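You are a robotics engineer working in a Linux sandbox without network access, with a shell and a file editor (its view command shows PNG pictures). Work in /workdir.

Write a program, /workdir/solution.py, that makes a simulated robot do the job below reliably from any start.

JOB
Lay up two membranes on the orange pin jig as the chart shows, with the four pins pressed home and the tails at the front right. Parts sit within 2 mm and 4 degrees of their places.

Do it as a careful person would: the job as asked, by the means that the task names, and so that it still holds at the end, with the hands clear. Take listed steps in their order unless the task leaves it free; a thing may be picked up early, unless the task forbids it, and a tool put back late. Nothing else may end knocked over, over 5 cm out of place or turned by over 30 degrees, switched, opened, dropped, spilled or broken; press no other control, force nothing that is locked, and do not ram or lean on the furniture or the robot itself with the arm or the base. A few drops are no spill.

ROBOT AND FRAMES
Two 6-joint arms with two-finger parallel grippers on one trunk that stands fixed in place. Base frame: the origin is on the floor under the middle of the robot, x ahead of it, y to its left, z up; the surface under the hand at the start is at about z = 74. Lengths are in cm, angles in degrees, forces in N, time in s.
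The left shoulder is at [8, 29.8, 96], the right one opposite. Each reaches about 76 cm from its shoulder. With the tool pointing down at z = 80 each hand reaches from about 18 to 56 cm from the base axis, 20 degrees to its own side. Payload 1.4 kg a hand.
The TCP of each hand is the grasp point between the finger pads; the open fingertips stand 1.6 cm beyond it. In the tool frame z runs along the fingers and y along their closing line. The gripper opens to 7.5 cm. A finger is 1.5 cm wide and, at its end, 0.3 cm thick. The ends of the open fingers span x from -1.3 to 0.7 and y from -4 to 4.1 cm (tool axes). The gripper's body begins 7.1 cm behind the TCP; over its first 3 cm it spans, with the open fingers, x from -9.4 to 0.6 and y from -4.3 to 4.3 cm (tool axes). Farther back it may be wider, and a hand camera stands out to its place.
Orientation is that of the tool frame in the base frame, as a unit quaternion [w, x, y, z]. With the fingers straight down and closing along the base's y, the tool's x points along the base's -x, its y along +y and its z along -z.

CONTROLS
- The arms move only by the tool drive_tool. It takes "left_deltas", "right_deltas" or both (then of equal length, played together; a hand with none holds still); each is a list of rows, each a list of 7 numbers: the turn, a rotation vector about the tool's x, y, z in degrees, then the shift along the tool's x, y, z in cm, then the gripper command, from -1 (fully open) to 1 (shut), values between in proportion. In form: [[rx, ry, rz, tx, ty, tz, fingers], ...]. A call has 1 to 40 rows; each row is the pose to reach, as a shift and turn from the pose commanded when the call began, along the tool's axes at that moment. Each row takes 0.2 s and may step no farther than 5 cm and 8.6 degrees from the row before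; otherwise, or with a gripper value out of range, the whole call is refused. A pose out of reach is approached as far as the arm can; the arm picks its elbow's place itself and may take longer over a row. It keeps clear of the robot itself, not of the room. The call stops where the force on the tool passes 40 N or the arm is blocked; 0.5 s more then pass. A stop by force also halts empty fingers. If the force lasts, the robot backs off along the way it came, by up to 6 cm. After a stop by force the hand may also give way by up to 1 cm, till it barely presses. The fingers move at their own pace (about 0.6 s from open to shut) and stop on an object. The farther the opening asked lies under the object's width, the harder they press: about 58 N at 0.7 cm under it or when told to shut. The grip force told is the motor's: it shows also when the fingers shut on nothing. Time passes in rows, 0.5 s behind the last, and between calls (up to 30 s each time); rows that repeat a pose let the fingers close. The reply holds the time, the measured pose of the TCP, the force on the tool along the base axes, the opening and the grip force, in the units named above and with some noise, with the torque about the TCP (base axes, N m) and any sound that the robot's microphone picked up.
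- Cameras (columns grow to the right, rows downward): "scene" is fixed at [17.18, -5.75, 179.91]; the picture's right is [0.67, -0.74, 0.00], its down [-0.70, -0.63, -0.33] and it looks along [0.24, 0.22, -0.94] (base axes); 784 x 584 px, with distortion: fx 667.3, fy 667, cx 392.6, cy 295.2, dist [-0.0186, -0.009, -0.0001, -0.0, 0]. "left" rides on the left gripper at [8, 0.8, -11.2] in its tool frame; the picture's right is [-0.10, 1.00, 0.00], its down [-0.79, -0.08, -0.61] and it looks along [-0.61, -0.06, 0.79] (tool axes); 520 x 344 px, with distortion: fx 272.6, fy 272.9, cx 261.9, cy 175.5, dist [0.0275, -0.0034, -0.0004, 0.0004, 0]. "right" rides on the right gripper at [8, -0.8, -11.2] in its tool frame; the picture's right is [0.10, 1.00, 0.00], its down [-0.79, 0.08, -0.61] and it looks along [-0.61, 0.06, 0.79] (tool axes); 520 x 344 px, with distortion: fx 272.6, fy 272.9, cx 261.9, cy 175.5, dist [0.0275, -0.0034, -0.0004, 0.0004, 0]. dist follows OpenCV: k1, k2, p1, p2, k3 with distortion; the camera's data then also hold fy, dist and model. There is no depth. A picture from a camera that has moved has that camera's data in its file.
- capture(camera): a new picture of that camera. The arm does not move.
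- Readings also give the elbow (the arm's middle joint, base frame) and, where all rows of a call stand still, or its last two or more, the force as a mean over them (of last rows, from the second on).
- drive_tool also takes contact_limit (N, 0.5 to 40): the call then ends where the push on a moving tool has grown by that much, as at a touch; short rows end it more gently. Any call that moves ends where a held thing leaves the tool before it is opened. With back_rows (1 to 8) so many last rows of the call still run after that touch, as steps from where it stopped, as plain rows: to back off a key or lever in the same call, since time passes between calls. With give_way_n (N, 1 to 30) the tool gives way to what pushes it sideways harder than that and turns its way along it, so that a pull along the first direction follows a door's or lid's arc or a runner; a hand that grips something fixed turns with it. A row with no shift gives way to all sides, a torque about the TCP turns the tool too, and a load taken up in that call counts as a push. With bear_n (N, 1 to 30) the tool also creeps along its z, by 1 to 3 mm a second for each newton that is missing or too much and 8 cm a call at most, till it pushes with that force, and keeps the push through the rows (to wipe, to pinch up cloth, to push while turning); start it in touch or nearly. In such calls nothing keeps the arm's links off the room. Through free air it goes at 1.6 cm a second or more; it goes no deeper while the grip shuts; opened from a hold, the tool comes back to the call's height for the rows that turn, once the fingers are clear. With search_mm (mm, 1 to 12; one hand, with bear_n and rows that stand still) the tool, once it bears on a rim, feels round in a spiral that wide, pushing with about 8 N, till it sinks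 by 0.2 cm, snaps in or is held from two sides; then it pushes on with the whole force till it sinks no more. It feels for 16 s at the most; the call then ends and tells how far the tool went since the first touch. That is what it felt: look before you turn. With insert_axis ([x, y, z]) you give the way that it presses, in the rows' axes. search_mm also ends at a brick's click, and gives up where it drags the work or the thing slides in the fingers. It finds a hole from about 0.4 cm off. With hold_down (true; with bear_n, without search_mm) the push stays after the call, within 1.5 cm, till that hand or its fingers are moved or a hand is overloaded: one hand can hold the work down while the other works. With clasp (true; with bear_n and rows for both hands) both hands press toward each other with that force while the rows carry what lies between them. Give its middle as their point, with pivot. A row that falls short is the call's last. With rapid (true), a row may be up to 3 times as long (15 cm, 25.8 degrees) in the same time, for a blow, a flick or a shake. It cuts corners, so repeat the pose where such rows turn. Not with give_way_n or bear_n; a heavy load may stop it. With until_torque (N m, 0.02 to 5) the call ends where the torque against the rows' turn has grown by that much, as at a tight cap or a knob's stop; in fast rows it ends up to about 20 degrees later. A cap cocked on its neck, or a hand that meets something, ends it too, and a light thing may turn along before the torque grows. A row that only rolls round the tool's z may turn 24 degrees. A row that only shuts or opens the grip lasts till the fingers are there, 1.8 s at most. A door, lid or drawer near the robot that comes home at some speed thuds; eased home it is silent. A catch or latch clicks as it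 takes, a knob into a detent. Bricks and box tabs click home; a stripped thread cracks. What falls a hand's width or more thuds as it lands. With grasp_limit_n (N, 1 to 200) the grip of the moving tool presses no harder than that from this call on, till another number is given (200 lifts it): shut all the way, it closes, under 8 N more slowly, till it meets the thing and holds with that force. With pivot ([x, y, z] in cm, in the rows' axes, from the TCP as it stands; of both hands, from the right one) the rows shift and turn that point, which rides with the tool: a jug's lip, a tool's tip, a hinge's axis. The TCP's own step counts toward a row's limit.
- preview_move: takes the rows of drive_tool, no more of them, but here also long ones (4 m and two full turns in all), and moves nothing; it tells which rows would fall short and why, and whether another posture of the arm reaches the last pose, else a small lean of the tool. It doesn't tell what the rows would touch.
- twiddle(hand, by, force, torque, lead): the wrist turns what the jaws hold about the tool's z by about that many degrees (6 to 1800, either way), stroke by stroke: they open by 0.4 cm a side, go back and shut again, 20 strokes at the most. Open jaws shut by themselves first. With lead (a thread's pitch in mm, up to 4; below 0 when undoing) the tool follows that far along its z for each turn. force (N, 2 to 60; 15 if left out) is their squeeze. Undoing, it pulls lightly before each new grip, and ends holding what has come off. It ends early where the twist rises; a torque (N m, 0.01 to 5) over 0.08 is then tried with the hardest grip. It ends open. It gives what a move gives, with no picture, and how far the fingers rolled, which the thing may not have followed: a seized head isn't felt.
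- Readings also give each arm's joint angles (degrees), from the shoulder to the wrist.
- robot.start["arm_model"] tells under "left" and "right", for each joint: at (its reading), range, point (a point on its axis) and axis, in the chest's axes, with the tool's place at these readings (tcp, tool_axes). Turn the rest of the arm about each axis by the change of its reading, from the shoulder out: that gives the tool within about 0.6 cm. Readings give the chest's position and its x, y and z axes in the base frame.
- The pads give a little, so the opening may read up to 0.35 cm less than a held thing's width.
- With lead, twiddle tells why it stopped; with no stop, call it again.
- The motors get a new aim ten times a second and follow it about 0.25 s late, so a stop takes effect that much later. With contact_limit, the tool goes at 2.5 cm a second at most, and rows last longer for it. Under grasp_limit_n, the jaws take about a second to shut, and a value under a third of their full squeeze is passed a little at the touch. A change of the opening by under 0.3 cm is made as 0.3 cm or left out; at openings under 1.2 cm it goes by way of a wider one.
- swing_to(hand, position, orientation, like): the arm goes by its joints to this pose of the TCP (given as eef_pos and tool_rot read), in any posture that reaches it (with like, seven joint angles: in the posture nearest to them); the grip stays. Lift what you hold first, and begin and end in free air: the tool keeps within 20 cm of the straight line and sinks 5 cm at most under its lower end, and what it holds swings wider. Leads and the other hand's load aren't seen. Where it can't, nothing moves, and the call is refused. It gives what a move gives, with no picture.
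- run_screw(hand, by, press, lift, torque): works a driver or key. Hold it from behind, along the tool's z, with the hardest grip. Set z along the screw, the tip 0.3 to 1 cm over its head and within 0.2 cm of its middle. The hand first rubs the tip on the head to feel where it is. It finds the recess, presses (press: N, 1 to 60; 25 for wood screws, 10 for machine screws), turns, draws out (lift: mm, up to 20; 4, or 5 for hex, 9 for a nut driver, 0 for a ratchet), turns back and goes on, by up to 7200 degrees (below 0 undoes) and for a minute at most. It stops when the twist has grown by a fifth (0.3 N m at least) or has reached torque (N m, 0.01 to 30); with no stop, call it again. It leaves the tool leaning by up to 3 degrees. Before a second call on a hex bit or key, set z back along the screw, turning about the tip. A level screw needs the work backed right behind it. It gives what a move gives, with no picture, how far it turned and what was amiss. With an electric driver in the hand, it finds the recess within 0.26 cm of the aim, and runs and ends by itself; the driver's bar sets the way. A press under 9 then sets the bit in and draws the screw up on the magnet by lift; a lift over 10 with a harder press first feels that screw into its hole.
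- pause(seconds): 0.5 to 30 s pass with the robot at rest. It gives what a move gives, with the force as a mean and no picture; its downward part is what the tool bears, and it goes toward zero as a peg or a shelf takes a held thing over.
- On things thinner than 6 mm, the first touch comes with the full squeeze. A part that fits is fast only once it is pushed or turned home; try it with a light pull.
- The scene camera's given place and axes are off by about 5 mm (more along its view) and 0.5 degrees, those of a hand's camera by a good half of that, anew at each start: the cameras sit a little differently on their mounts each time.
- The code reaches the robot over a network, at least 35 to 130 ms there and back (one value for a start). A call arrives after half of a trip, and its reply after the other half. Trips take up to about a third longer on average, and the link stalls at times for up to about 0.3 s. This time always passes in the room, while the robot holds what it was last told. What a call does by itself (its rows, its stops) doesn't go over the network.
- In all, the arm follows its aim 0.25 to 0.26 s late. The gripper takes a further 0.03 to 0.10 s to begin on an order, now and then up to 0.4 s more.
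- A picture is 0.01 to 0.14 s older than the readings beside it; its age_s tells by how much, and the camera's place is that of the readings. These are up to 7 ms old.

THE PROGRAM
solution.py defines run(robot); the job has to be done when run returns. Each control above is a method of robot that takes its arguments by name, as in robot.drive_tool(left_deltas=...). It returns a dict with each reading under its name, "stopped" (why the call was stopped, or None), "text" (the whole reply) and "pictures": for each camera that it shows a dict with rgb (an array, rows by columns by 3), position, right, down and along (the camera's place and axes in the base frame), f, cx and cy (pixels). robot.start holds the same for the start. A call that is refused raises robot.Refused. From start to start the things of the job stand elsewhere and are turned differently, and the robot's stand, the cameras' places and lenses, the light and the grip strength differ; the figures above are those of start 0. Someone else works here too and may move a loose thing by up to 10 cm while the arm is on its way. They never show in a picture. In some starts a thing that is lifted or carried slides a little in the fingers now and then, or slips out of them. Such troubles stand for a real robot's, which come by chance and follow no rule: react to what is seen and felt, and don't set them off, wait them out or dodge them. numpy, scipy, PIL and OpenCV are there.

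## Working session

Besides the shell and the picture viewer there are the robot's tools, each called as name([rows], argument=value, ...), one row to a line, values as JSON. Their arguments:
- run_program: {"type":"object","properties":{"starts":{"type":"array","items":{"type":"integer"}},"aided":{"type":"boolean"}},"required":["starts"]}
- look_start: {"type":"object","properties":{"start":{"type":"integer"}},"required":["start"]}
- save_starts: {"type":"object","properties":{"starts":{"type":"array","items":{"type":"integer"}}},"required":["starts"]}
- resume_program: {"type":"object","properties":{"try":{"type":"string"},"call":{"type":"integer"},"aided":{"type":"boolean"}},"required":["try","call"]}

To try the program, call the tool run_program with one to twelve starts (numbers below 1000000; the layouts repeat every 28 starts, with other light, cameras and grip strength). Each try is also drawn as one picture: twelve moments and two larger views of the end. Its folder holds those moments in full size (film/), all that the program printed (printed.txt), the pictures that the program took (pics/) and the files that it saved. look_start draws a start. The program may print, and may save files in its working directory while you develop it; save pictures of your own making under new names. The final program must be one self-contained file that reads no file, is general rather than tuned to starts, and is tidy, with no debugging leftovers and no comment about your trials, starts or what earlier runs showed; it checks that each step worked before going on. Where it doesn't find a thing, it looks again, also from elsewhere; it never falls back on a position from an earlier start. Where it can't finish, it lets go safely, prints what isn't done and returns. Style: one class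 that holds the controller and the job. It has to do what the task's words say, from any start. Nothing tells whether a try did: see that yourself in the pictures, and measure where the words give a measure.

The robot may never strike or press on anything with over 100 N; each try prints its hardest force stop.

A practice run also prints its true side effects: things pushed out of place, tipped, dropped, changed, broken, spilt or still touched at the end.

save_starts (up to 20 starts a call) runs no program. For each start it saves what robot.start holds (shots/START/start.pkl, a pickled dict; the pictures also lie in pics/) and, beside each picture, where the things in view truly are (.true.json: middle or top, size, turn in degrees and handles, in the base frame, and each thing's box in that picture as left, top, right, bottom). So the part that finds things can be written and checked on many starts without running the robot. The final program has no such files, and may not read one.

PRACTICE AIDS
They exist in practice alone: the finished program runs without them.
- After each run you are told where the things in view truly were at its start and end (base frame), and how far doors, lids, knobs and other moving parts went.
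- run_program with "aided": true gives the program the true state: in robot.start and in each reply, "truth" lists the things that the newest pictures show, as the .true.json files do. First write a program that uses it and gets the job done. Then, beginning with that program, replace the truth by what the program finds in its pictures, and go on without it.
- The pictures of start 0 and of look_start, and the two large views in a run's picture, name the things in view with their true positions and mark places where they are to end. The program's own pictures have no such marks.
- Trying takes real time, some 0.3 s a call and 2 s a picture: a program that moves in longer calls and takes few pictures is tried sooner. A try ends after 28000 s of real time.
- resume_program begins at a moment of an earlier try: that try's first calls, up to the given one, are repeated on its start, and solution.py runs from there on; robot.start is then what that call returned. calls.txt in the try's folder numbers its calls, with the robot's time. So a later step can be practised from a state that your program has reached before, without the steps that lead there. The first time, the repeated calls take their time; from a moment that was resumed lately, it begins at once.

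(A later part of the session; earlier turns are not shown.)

View /workdir/runs/057_start123/film.png

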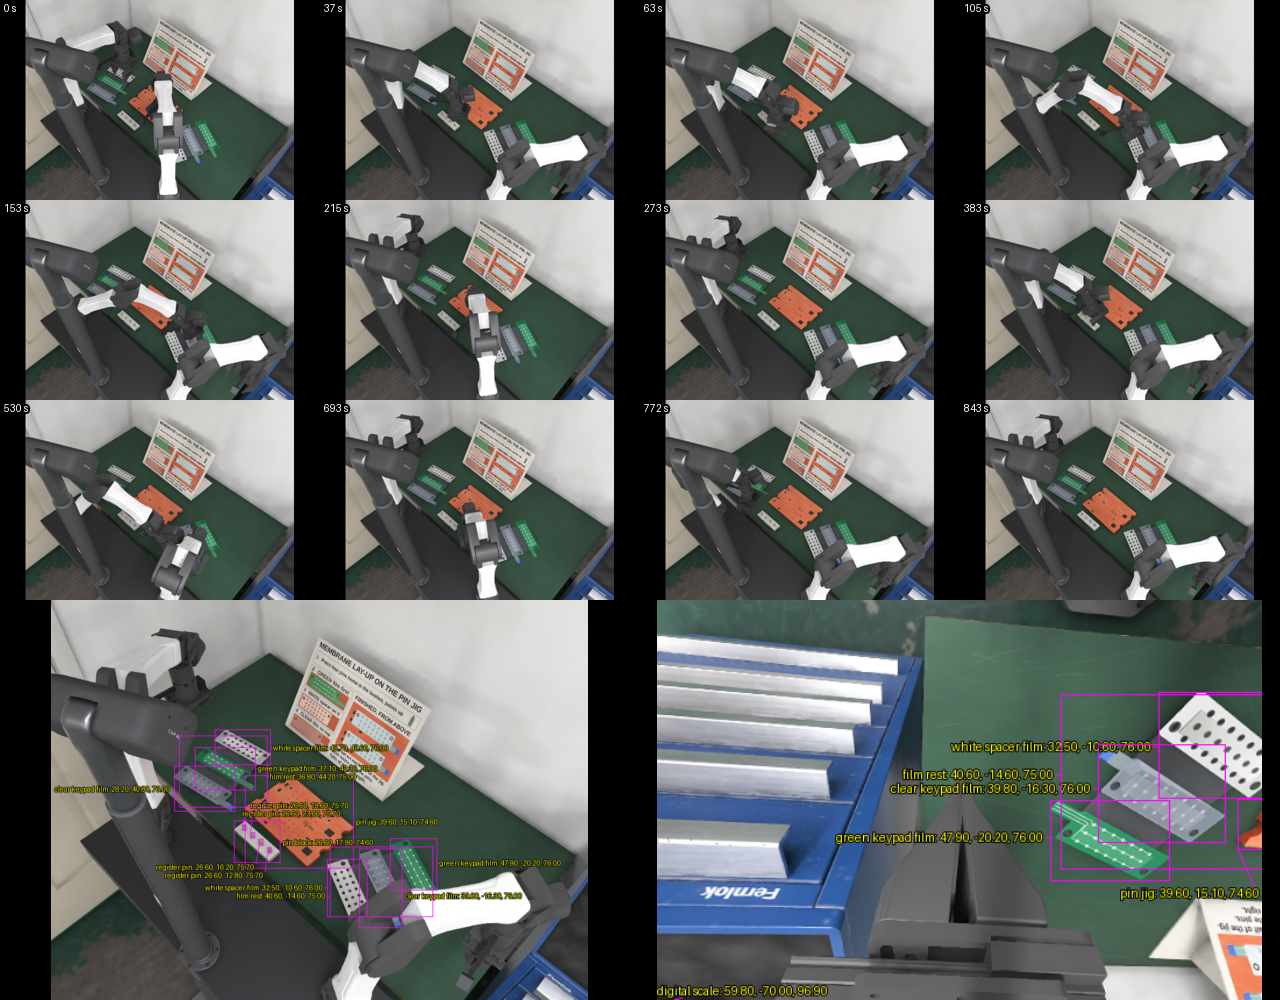

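```bash
cd /workdir && ls runs/057_start123/pics | head -30; cat show.py; grep -n "def " p3_job.py p1_vision.py p2_arm.py | cut -c1-150
```

```text
000_left.json
000_left.png
000_right.json
000_right.png
000_scene.json
000_scene.png
004_scene.json
004_scene.png
007_left.json
007_left.png
011_right.json
011_right.png
015_left.json
015_left.png
018_left.json
018_left.png
020_left.json
020_left.png
024_left.json
024_left.png
026_left.json
026_left.png
028_left.json
028_left.png
034_left.json
034_left.png
037_left.json
037_left.png
039_left.json
039_left.png
# python3 show.py RUN[_START] cols scale [crop x0,y0,x1,y1] idx...
import sys,pickle,glob,numpy as np,cv2
def folder(run):
    a=str(run).split('_'); return glob.glob(f'/workdir/runs/{int(a[0]):03d}_start{a[1] if len(a)>1 else "*"}')[0]
def load(run,notes=False):
    L=pickle.load(open(folder(run)+'/log2.pkl','rb'))
    for n,k,r in L[0]:
        for p in r.get('pictures',{}).values(): p['rgb']=cv2.imdecode(p['rgb'],-1)
    return L if notes else L[0]
def grid(ims,cols,out='/workdir/pics/a.png'):
    h=max(i.shape[0] for i in ims); w=max(i.shape[1] for i in ims)
    M=np.zeros((h*((len(ims)+cols-1)//cols),w*cols,3),np.uint8)
    for k,i in enumerate(ims): M[h*(k//cols):h*(k//cols)+i.shape[0],w*(k%cols):w*(k%cols)+i.shape[1]]=i
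    cv2.imwrite(out,M[...,::-1])
if __name__=='__main__':
    L=load(sys.argv[1]); cols=int(sys.argv[2]); sc=float(sys.argv[3]); a=sys.argv[4:]; crop=None
    if ',' in a[0]: crop=list(map(int,a.pop(0).split(',')))
    ims=[]
    for i in a:
        if ':' in i: r,i=i.split(':'); L=load(r)
        i=int(i)
        while L[i][0]!='capture': i+=1
        im=np.array(list(L[i][2]['pictures'].values())[0]['rgb'])
        if crop: im=im[crop[1]:crop[3],crop[0]:crop[2]]
        im=cv2.resize(im,None,fx=sc,fy=sc,interpolation=cv2.INTER_CUBIC if sc>=1 else cv2.INTER_AREA); cv2.putText(im,str(i),(3,16),0,.55,(255,255,0),2); ims.append(im)
    grid(ims,cols)
p3_job.py:32:    def __init__(self, robot):
p3_job.py:53:    def reading(self, hand):
p3_job.py:57:    def opening(self, hand):
p3_job.py:60:    def tool(self, hand):
p3_job.py:66:    def aim(hand, goal):
p3_job.py:70:    def slack(self, hand, goal, width):
p3_job.py:77:    def overhang(self, points):
p3_job.py:81:    def strain(self, hand, goals, width):
p3_job.py:89:    def clearance(self, points, margin=0.0, but=None):
p3_job.py:99:    def room(self, tool, width, margin, but=None):
p3_job.py:103:    def within_reach(self, hand, goal, spare=1):
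p3_job.py:112:    def drive(self, hand, goal=None, width=None, step=3.5, wait=0, **options):
p3_job.py:127:    def press(self, hand, force, goal=None, **options):
p3_job.py:132:    def shut_on_ground(self, hand, width, squeeze):
p3_job.py:137:    def holds(self, hand, kind):
p3_job.py:141:    def unload(self, hand):
p3_job.py:152:    def travel(self, hand, goal, width=None):
p3_job.py:164:        def lift(poses, back):
p3_job.py:183:    def rise(self, hand, height):
p3_job.py:186:    def let_go(self, hand, width):
p3_job.py:192:    def put_down(self, hand):
p3_job.py:194:        def over(height):
p3_job.py:216:    def park(self, hand):
p3_job.py:223:    def see(self, hand, reply=None):
p3_job.py:238:    def measure_load(self, load, view):
p3_job.py:254:    def add(self, kind, frame, loose=False):
p3_job.py:259:    def forget(self, part):
p3_job.py:262:    def known(self, *kinds):
p3_job.py:265:    def rest_near(self, film):
p3_job.py:268:    def films_on(self, rest):
p3_job.py:271:    def lacking(self, kind):
p3_job.py:278:    def survey(self, view, middle, radius, spread=0):
p3_job.py:293:    def look_around(self, *kinds):
p3_job.py:308:    def part(self, kind):
p3_job.py:313:    def model_of(self, kind, eye):
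p3_job.py:325:    def hide_others(self, view, film):
p3_job.py:340:    def measure(self, hand, part, view=None, gauging=False):
p3_job.py:391:    def follow(self, film):
p3_job.py:400:    def shows(self, hand, tool, part):
p3_job.py:405:    def gauge(self, hand, view, films=()):
p3_job.py:411:    def view_of(self, hand, frame, aside, height):
p3_job.py:417:    def look_at(self, hand, part):
p3_job.py:428:    def nearer_hand(self, frame):
p3_job.py:431:    def approach(self, hand, part, grip, width):
p3_job.py:461:    def overlap(self, part, frame):
p3_job.py:467:    def has_room(self, part, goal):
p3_job.py:474:    def berth(self, points):
p3_job.py:479:    def plan_stroke(self, part, spots, way):
p3_job.py:498:    def stroke(self, part, spots, way, force=None):
p3_job.py:522:    def push_jig(self, goal):
p3_job.py:524:        def cost(frame):
p3_job.py:552:    def move_block(self, goal):
p3_job.py:574:    def turn_jig(self):
p3_job.py:596:    def way_nearer(self, part, shoulder, length):
p3_job.py:603:    def ease(self, plan):
p3_job.py:626:    def nudge_jig(self, shoulder):
p3_job.py:636:    def slide_film(self, plan):
p3_job.py:662:    def is_sunk(self, film, rest):
p3_job.py:668:    def lift_out(self, film, rest):
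p3_job.py:687:    def lay_on_rib(self, film, grips, path, ribs):
p3_job.py:689:        def plan_for(hand, rib):
p3_job.py:690:            def onward(grip):
p3_job.py:712:    def on_table(self, points):
p3_job.py:716:    def settled(self, film, frame, most):
p3_job.py:722:    def pins_in(self, view, middle, radius):
p3_job.py:741:    def seated_pins(self):
p3_job.py:746:    def measure_pin(self, hand, pin, view):
p3_job.py:767:    def on_clean_spot(self, frame):
p3_job.py:770:    def examine(self, place):
p3_job.py:788:    def look_for_pin(self):
p3_job.py:815:    def low_strain(self, hand, tool, pin):
p3_job.py:824:    def plan_fallen(self, pin):
p3_job.py:829:        def grip(x, heading, pitch):
p3_job.py:849:    def move_fallen(self, pin):
p3_job.py:861:    def pin_heading(self, hand, place, pitch, part=None):
p3_job.py:875:    def plan_pin(self, bush):
p3_job.py:887:    def take_pin(self, plan):
p3_job.py:911:    def press_pin(self, hand, bush, pitch):
p3_job.py:919:        def over(spot, height):
p3_job.py:922:        def touches():
p3_job.py:925:        def look():
p3_job.py:964:    def bring_pin(self, index):
p3_job.py:983:    def set_pin(self, index):
p3_job.py:1001:    def half(self, index):
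p3_job.py:1004:    def waiting(self, kind):
p3_job.py:1008:    def plan_lean(self, hand, place, grip):
p3_job.py:1019:    def plan_grip(self, hand, film, frame, grips, onward):
p3_job.py:1049:    def snags(self, tool, width):
p3_job.py:1055:    def plan_film(self, hand, film, index, frame):
p3_job.py:1063:    def cover(self, film, frame):
p3_job.py:1071:    def plan_layer(self, kind):
p3_job.py:1073:        def plan(film, index):
p3_job.py:1077:        def effort(plan):
p3_job.py:1086:    def take_film(self, plan):
p3_job.py:1109:    def thread_film(self, hand, index):
p3_job.py:1113:        def over(height):
p3_job.py:1117:        def look():
p3_job.py:1144:    def is_laid(self, view, film, index):
p3_job.py:1161:    def check_film(self, hand, film):
p3_job.py:1175:    def lay_film(self, kind):
p3_job.py:1205:    def prepare(self):
p3_job.py:1224:    def jig_is_turned(self):
p3_job.py:1227:    def work(self):
p3_job.py:1240:    def left_to_do(self):
p3_job.py:1248:    def run(self):
p3_job.py:1261:def run(robot):
p1_vision.py:46:def pose(rotation=None, position=(0, 0, 0)):
p1_vision.py:54:def shift(x=0.0, y=0.0, z=0.0):
p1_vision.py:58:def turn(x=0.0, y=0.0, z=0.0):
p1_vision.py:63:def level(x, y, z, yaw):
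p1_vision.py:67:def rotation_vector(matrix):
p1_vision.py:71:def yaw_of(matrix):
p1_vision.py:75:def tilt_of(matrix):
p1_vision.py:79:def wrap(angle):
p1_vision.py:83:def apply(matrix, points):
p1_vision.py:87:def upright(matrix):
p1_vision.py:93:def footprint(kind, margin=0.0):
p1_vision.py:99:def beyond(kind, points):
p1_vision.py:105:def covers(kind, points, margin=0.0):
p1_vision.py:110:def distance(first, second):
p1_vision.py:115:def flattened(frame, height=None):
p1_vision.py:119:def laid_pose(kind, index):
p1_vision.py:124:def holes_off(frame):
p1_vision.py:131:def pushed_jig(frame, spot, way):
p1_vision.py:147:def circle_edges(x, y, radius, bright, group, count=6):
p1_vision.py:153:def line_edges(start, end, group, step=0.6):
p1_vision.py:163:def box_edges(x0, x1, y0, y1, bright, group, step=0.6):
p1_vision.py:168:def dot_edges(x, y, radius, bright):
p1_vision.py:172:def film_model(kind):
p1_vision.py:186:def jig_model():
p1_vision.py:197:def block_models(eye):
p1_vision.py:199:    def toward(edges):
p1_vision.py:208:def laid_edges(kind, index):
p1_vision.py:224:def make_view(picture):
p1_vision.py:239:def project(view, points):
p1_vision.py:251:def sample(image, pixels):
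p1_vision.py:258:def in_sight(view, pixels, margin=2):
p1_vision.py:264:def hide(view, frame, points, margin=3):
p1_vision.py:271:def hide_fingers(view, tool, width):
p1_vision.py:280:def hide_edges(view, frame, kind):
p1_vision.py:288:def plane_pixels(view, plane, half, density):
p1_vision.py:295:def colours_at(view, frame, points):
p1_vision.py:301:def edge_matches(view, points, across, reach, signed):
p1_vision.py:326:def track(view, frame, model, doubt=(1.5, 1.5, 5, 1, 1, 0.5), signed=True):
p1_vision.py:363:def best_fit(fits):
p1_vision.py:367:def search(view, planes, kind, model, radius, yaws, signed, count=8, density=4):
p1_vision.py:404:def kind_fits(view, frame, kind):
p1_vision.py:422:def tail_tint(view, frame, kind):
p1_vision.py:431:def find(view, kind, near, radius, yaws, model, spread=0, steady=False, signed=True):
p1_vision.py:457:def find_fingers(view, width):
p1_vision.py:473:def unlike_ground(view):
p1_vision.py:477:    def rise(values, ground, usual):
p1_vision.py:489:def pin_scores(view, inner, outer, middles, axis):
p1_vision.py:498:    def mean(image, start, places):
p1_vision.py:511:def find_pins(view, spots, clutter):
p1_vision.py:520:    def best(spots, yaws, height):
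p2_arm.py:8:def arm_geometry(model, chest):
p2_arm.py:24:def wrist_pose(heading, pitch, sideways, roll):
p2_arm.py:28:def wrist_angles(arm, tool):
p2_arm.py:37:def joints_for(arm, tool):
p2_arm.py:54:def poses_between(arm, start, end, step):
p2_arm.py:63:def bearing(arm, frame):
p2_arm.py:69:def grip_pose(x, z, heading, pitch=0.0, roll=0.0):
p2_arm.py:77:def dip(tool):
p2_arm.py:82:def digging(tool, way):
p2_arm.py:87:def finger_points(width):
p2_arm.py:94:def body_points():
p2_arm.py:100:def hand_points(width):
```

```bash
cd /workdir && python3 show.py 57_123 3 0.9 13 15 18 20 22 26 && sed -n 220,460p p3_job.py
```

```text
    # ------------------------------------------------------------ looking

    def see(self, hand, reply=None):
        """A picture of a hand's camera.  The first few with open fingers show how it sits on its mount."""
        view = make_view((reply or self.robot.capture(camera=hand.name))["pictures"][hand.name])
        view.tool = hand.mount
        if len(hand.mounts) < 5 and not hand.load and self.opening(hand) > FILM_GAP - 0.2:
            mount = find_fingers(view, self.opening(hand))
            if mount is not None:
                hand.mounts.append(mount[:3, 3])
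                view.tool = hand.mount = pose(mount[:3, :3], np.median(hand.mounts, axis=0))
        view.pose = self.tool(hand) @ inv(view.tool)
        hide_fingers(view, view.tool, self.opening(hand))
        if hand.load and hand.load.kind in LAYERS:
            self.measure_load(hand.load, view)
        return view

    def measure_load(self, load, view):
        """See whether the held film has slid in the fingers, and hide it in the picture."""
        fits = []
        for tip, sink in ((0, 0), (0, -0.5), (5, 0), (-5, 0), (10, 0), (-10, 0), (17, 0), (-17, 0)):
            tipped = shift(z=1.1) @ turn(y=tip) @ shift(z=-1.1)
            fit = track(view, view.tool @ tipped @ load.frame @ shift(z=sink), MODELS[load.kind],
                        (2, 4, 1, 0.4, 0.15, 0.4), signed=False)
            if fit and fit.fit > 0.5:
                fit.score -= abs(tip) + 6 * abs(sink)
                fits.append(fit)
        fit = best_fit(fits)
        self.note("load", load.kind, *(("fit %.2f" % fit.fit, np.array(fit.share), (inv(view.tool @ load.frame) @ fit.frame)[:3, 3], rotation_vector(inv(view.tool @ load.frame) @ fit.frame)) if fit else ("not seen",)))
        if fit:
            load.frame = inv(view.tool) @ fit.frame
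        hide(view, view.tool @ load.frame, MODELS[load.kind][:, :3])

    def add(self, kind, frame, loose=False):
        self.parts.append(SimpleNamespace(kind=kind, frame=frame, loose=loose, rest=None, moved=0, lag=0.7,
                                          misses=0, tried=[], votes=1))
        return self.parts[-1]

    def forget(self, part):
        self.parts = [other for other in self.parts if other is not part]

    def known(self, *kinds):
        return [part for part in self.parts if part.kind in kinds]

    def rest_near(self, film):
        return next((rest for rest in self.known("rest") if distance(rest.frame, film.frame) < 21), None)

    def films_on(self, rest):
        return [film for film in self.known(*LAYERS) if film.rest is rest and not film.loose]

    def lacking(self, kind):
        """How many parts of this kind the job still needs and has not found."""
        if kind in LAYERS:
            held = sum(hand.load.kind == kind for hand in self.hands if hand.load)
            return sum(count <= LAYERS.index(kind) for count in self.laid) - len(self.known(kind)) - held
        return 1 - len(self.known(kind)) - (kind == "block" and self.seat is not None)

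    def survey(self, view, middle, radius, spread=0):
        """Note the parts in a picture that have not been found yet."""
        for part in self.known("jig", "block", *LAYERS):
            hide(view, inv(view.pose) @ part.frame, footprint(part.kind, 1))
        for kind in ("jig", "white", "green", "clear", "block"):
            height = REST_Z if kind in LAYERS else PLATE_Z
            while self.lacking(kind) > 0:
                fit = find(view, kind, level(*middle, height, 0), radius, np.arange(-180, 180, 4.0),
                           self.model_of(kind, np.array([0, 0, 100])), spread)
                self.note("survey", kind, fit and (round(fit.fit, 2), round(fit.shown, 2), (view.pose @ fit.frame)[:3, 3], yaw_of(view.pose @ fit.frame)))
                if not fit or (min(fit.fit, fit.shown) < 0.8 if kind == "block" else fit.fit < 0.62 or fit.shown < 0.5):
                    break
                self.add(kind, flattened(view.pose @ fit.frame, height), kind in LAYERS and bool(self.known("rest")))
                hide(view, fit.frame, footprint(kind))

    def look_around(self, *kinds):
        """Look with the scene camera, then with the hands, till the parts of these kinds are found."""
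        for hand in self.hands:
            self.park(hand)
        self.survey(make_view(self.robot.capture(camera="scene")["pictures"]["scene"]), (46, 10), (30, 60))
        for x, y, side in [(x, y, side) for y in (8, 38) for side in (1, -1) for x in (26, 38)]:
            if all(self.lacking(kind) <= 0 for kind in kinds):
                return
            hand = self.hands[side < 0]
            self.travel(hand, shift(x, side * y, 98) @ DOWN, OPEN)
            self.survey(self.see(hand), (x + 10, side * y), (22, 28), 4)
        lost = [kind for kind in kinds if self.lacking(kind) > 0]
        if lost:
            raise RuntimeError("could not find: " + ", ".join(lost))

    def part(self, kind):
        if not self.known(kind):
            self.look_around(kind)
        return self.known(kind)[0]

    def model_of(self, kind, eye):
        """The edges of a part as seen from `eye`; on the jig, laid films take the place of what they cover."""
        model = MODELS[kind]
        for height in (0, 0.6, 1.2) if kind == "jig" and self.seat is not None else ():
            sight = model[:, :3] + (eye - model[:, :3]) * height / eye[2]
            model = model[~covers("block", apply(inv(self.seat), sight).T, 0.5)]
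        for index, (x, y) in enumerate(HALVES if kind == "jig" else ()):
            if self.laid[index]:
                covered = (abs(model[:, 1] - y) < 3.0) & (model[:, 0] - x > -9.1) & (model[:, 5] != OUTLINE)
                model = np.vstack([model[~covered], laid_edges(LAYERS[min(self.laid[index], 2) - 1], index)])
        return model

    def hide_others(self, view, film):
        """Hide what a loose film could be taken for: the chart, its twin, and the edges that show through it."""
        camera, jig = inv(view.pose), self.part("jig").frame
        twins = [other.frame for other in self.known(film.kind) if other is not film]
        for index, count in enumerate(self.laid):
            if count > LAYERS.index(film.kind):
                twins.append(jig @ laid_pose(film.kind, index))
            elif film.kind == "clear":
                hide_edges(view, camera @ jig @ laid_pose("white", index), "white")
                hide_edges(view, camera @ jig, "jig")
        for frame in twins:
            hide(view, camera @ frame, footprint(film.kind))
        chart = list(itertools.product((1, 10, 25), (-22, -7, 7, 22), (0,)))
        hide(view, camera @ shift(self.wall, jig[1, 3], TABLE_Z), chart)

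    def measure(self, hand, part, view=None, gauging=False):
        """Find a part with a hand's camera.

        The tilt and height of the jig or block, and when `gauging` of a film on its rest, show the arm's error."""
        view = view or self.see(hand)
        if part.kind in PINS:
            return self.measure_pin(hand, part, view)
        yaws = np.arange(-44, 45, 4.0)
        if part.kind in LAYERS or (part.kind == "jig" and not self.pins):
            yaws = np.r_[yaws, yaws + 180]
        fit, model = None, self.model_of(part.kind, (inv(part.frame) @ view.pose)[:3, 3])
        steady, faint = hand.watched is part, part.loose and part.kind == "clear"
        guesses = [(part.frame, 0), (part.frame, 5)]
        if part.loose:
            self.gauge(hand, view, self.films_on(self.rest_near(part)))
            self.hide_others(view, part)
            guesses += [(part.frame, 10)]
            guesses += [(flattened(part.frame, PLATE_Z + 1) @ turn(x=lean), 9) for lean in (23, -23)]
        for near, spread in guesses:
            if not fit or fit.fit < (0.85 if near is part.frame else 0.7):
                fit = best_fit([fit, find(view, part.kind, near, (12, 12), yaws, model, spread, steady, not faint)])
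        if not fit or fit.fit < 0.55 or fit.hit.sum() < 30:
            self.note("measure failed", hand.name, part.kind, fit and (fit.fit, fit.hit.sum()))
            return False
        seen, tcp = view.pose @ fit.frame, self.tool(hand)[:3, 3]
        found = flattened(seen, REST_Z if part.kind in LAYERS else part.frame[2, 3])
        if part.kind in LAYERS and not gauging:
            correction = np.eye(4)
        elif tilt_of(seen) > 4 + 25 * (fit.fit - 0.6):
            self.note("measure failed by tilt", hand.name, part.kind, fit.fit, tilt_of(seen))
            return False
        elif not hand.gauged and distance(found, part.frame) < 5 and abs(yaw_of(inv(found) @ part.frame)) < 9:
            correction = part.frame @ inv(seen)
        else:
            correction = shift(*tcp) @ pose((found @ inv(seen))[:3, :3]) @ shift(*-tcp)
            correction[2, 3] += (found - correction @ seen)[2, 3]
        self.note("measure", hand.name, part.kind, "fit %.2f n %d" % (fit.fit, fit.hit.sum()), np.array(fit.share), "tilt %.1f" % tilt_of(seen), "d", apply(correction, tcp) - tcp, "moved", (inv(part.frame) @ correction @ seen)[:3, 3], "%.1f" % yaw_of(inv(part.frame) @ correction @ seen), "at", (correction @ seen)[:3, 3], "%.0f" % yaw_of(correction @ seen))
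        hand.error = pose(correction[:3, :3] @ hand.error[:3, :3], hand.error[:3, 3] + apply(correction, tcp) - tcp)
        hand.gauged, hand.watched, part.frame = True, part, correction @ seen
        view.pose = self.tool(hand) @ inv(view.tool)
        if part.rest:
            tilt, off = tilt_of(part.frame), distance(part.frame, part.rest.frame @ part.rib)
            fallen = tilt > 12 or abs(part.frame[2, 3] - REST_Z) > 1.2 + 0.35 * tilt
            askew = abs((inv(part.rest.frame) @ part.frame)[1, 0]) > 0.3
            part.loose = askew or (fallen and (fit.shown > 0.7 or off > 4)) or (part.loose and off > 1.8)
            if not part.loose:
                self.follow(part)
        if part.kind == "jig":
            self.wall = max(self.wall, part.frame[0, 3] + EXTENTS["jig"][2] + 2)
        return True

    def follow(self, film):
        """A film on its rest shows where the rest and the other films on it are."""
        rest = film.rest
        if (inv(rest.frame @ film.rib) @ film.frame)[0, 0] < 0:
            film.rib = film.rib @ turn(z=180)
        rest.frame = flattened(film.frame) @ inv(film.rib)
        for other in self.films_on(rest):
            other.frame = other.frame if other is film else rest.frame @ other.rib

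    def shows(self, hand, tool, part):
        """Whether a hand's camera has enough of a part in its picture when the tool is at this pose."""
        points = apply(hand.mount @ inv(tool) @ part.frame, MODELS[part.kind][:, :3])
        return in_sight(hand.lens, project(hand.lens, points)).sum() > 80

    def gauge(self, hand, view, films=()):
        """Learn the arm's error here from one of these films, the jig or the block, if the picture shows one."""
        for part in [*films, *self.known("jig", "block")]:
            if self.shows(hand, self.tool(hand), part) and self.measure(hand, part, view, True):
                return

    def view_of(self, hand, frame, aside, height):
        """A picture of a place from this height, with the camera turned aside by so much."""
        above = flattened(frame) @ turn(z=bearing(hand.arm, frame)) @ shift(-2)
        self.travel(hand, self.within_reach(hand, above @ grip_pose(0, height, aside, 10), 14), OPEN)
        return self.see(hand)

    def look_at(self, hand, part):
        """Measure a part from a good height and give the picture; forget the part if it is not there."""
        for aside, height in ((0, 12), (35, 15), (-35, 15)):
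            view = self.view_of(hand, part.frame, aside, height)
            if self.measure(hand, part, view):
                return view
        self.forget(part)
        if part.kind == "jig":
            hand.error, hand.gauged = np.eye(4), False
        return None

    def nearer_hand(self, frame):
        return min(self.hands, key=lambda hand: distance(frame, hand.shoulder))

    def approach(self, hand, part, grip, width):
        """Lower the empty hand to `grip` (a pose in the part's frame), or onto what the part lies on.

        Gives up where the part is not where the grip was planned for."""
        planned, gap, above = part.frame, np.inf, shift(z=7) @ part.frame @ grip
        if part.kind == "jig" and not self.shows(hand, above, part):
            inward = (part.frame - above)[:2, 3]
            self.travel(hand, shift(*(9 * inward / norm(inward)), 2) @ above, width)
            self.measure(hand, part)
        self.travel(hand, shift(z=7) @ part.frame @ grip, width)
        for count, height in enumerate((2.2, 0, 0, 0, 0)):
            blind = part.kind == "jig" and not self.shows(hand, self.tool(hand), part)
            if not (blind or self.measure(hand, part)):
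                self.look_at(hand, part)
                return False
            moved, goal = inv(planned) @ part.frame, part.frame @ grip
            turned = norm(rotation_vector(moved)) > (25 if part.kind in PINS else 9 if part.loose else 12)
            if turned or norm(moved[:2, 3]) > (2.5 if part.loose else 4.5) or self.slack(hand, goal, width) < -1:
                return False
            miss, last_gap = inv(goal) @ self.tool(hand), gap
            gap, aside = (self.tool(hand) - goal)[2, 3], distance(self.tool(hand), goal)
            blocked = count > 2 and gap > max(0.25, last_gap - 0.15)
            if (abs(gap) < 0.2 and aside < 0.2 and norm(rotation_vector(miss)) < 1.5) or blocked or count == 4:
                break
            self.drive(hand, shift(z=height) @ goal, step=1.5, wait=1, **({"contact_limit": 18} if part.loose else {}))
        self.note("approached", count, "%.2f %.2f" % (gap, aside), rotation_vector(miss), blocked, self.state[hand.name + "_force"])
        return aside < 0.5 and gap < 0.7

    # ------------------------------------------------------------ sliding things over the table
```

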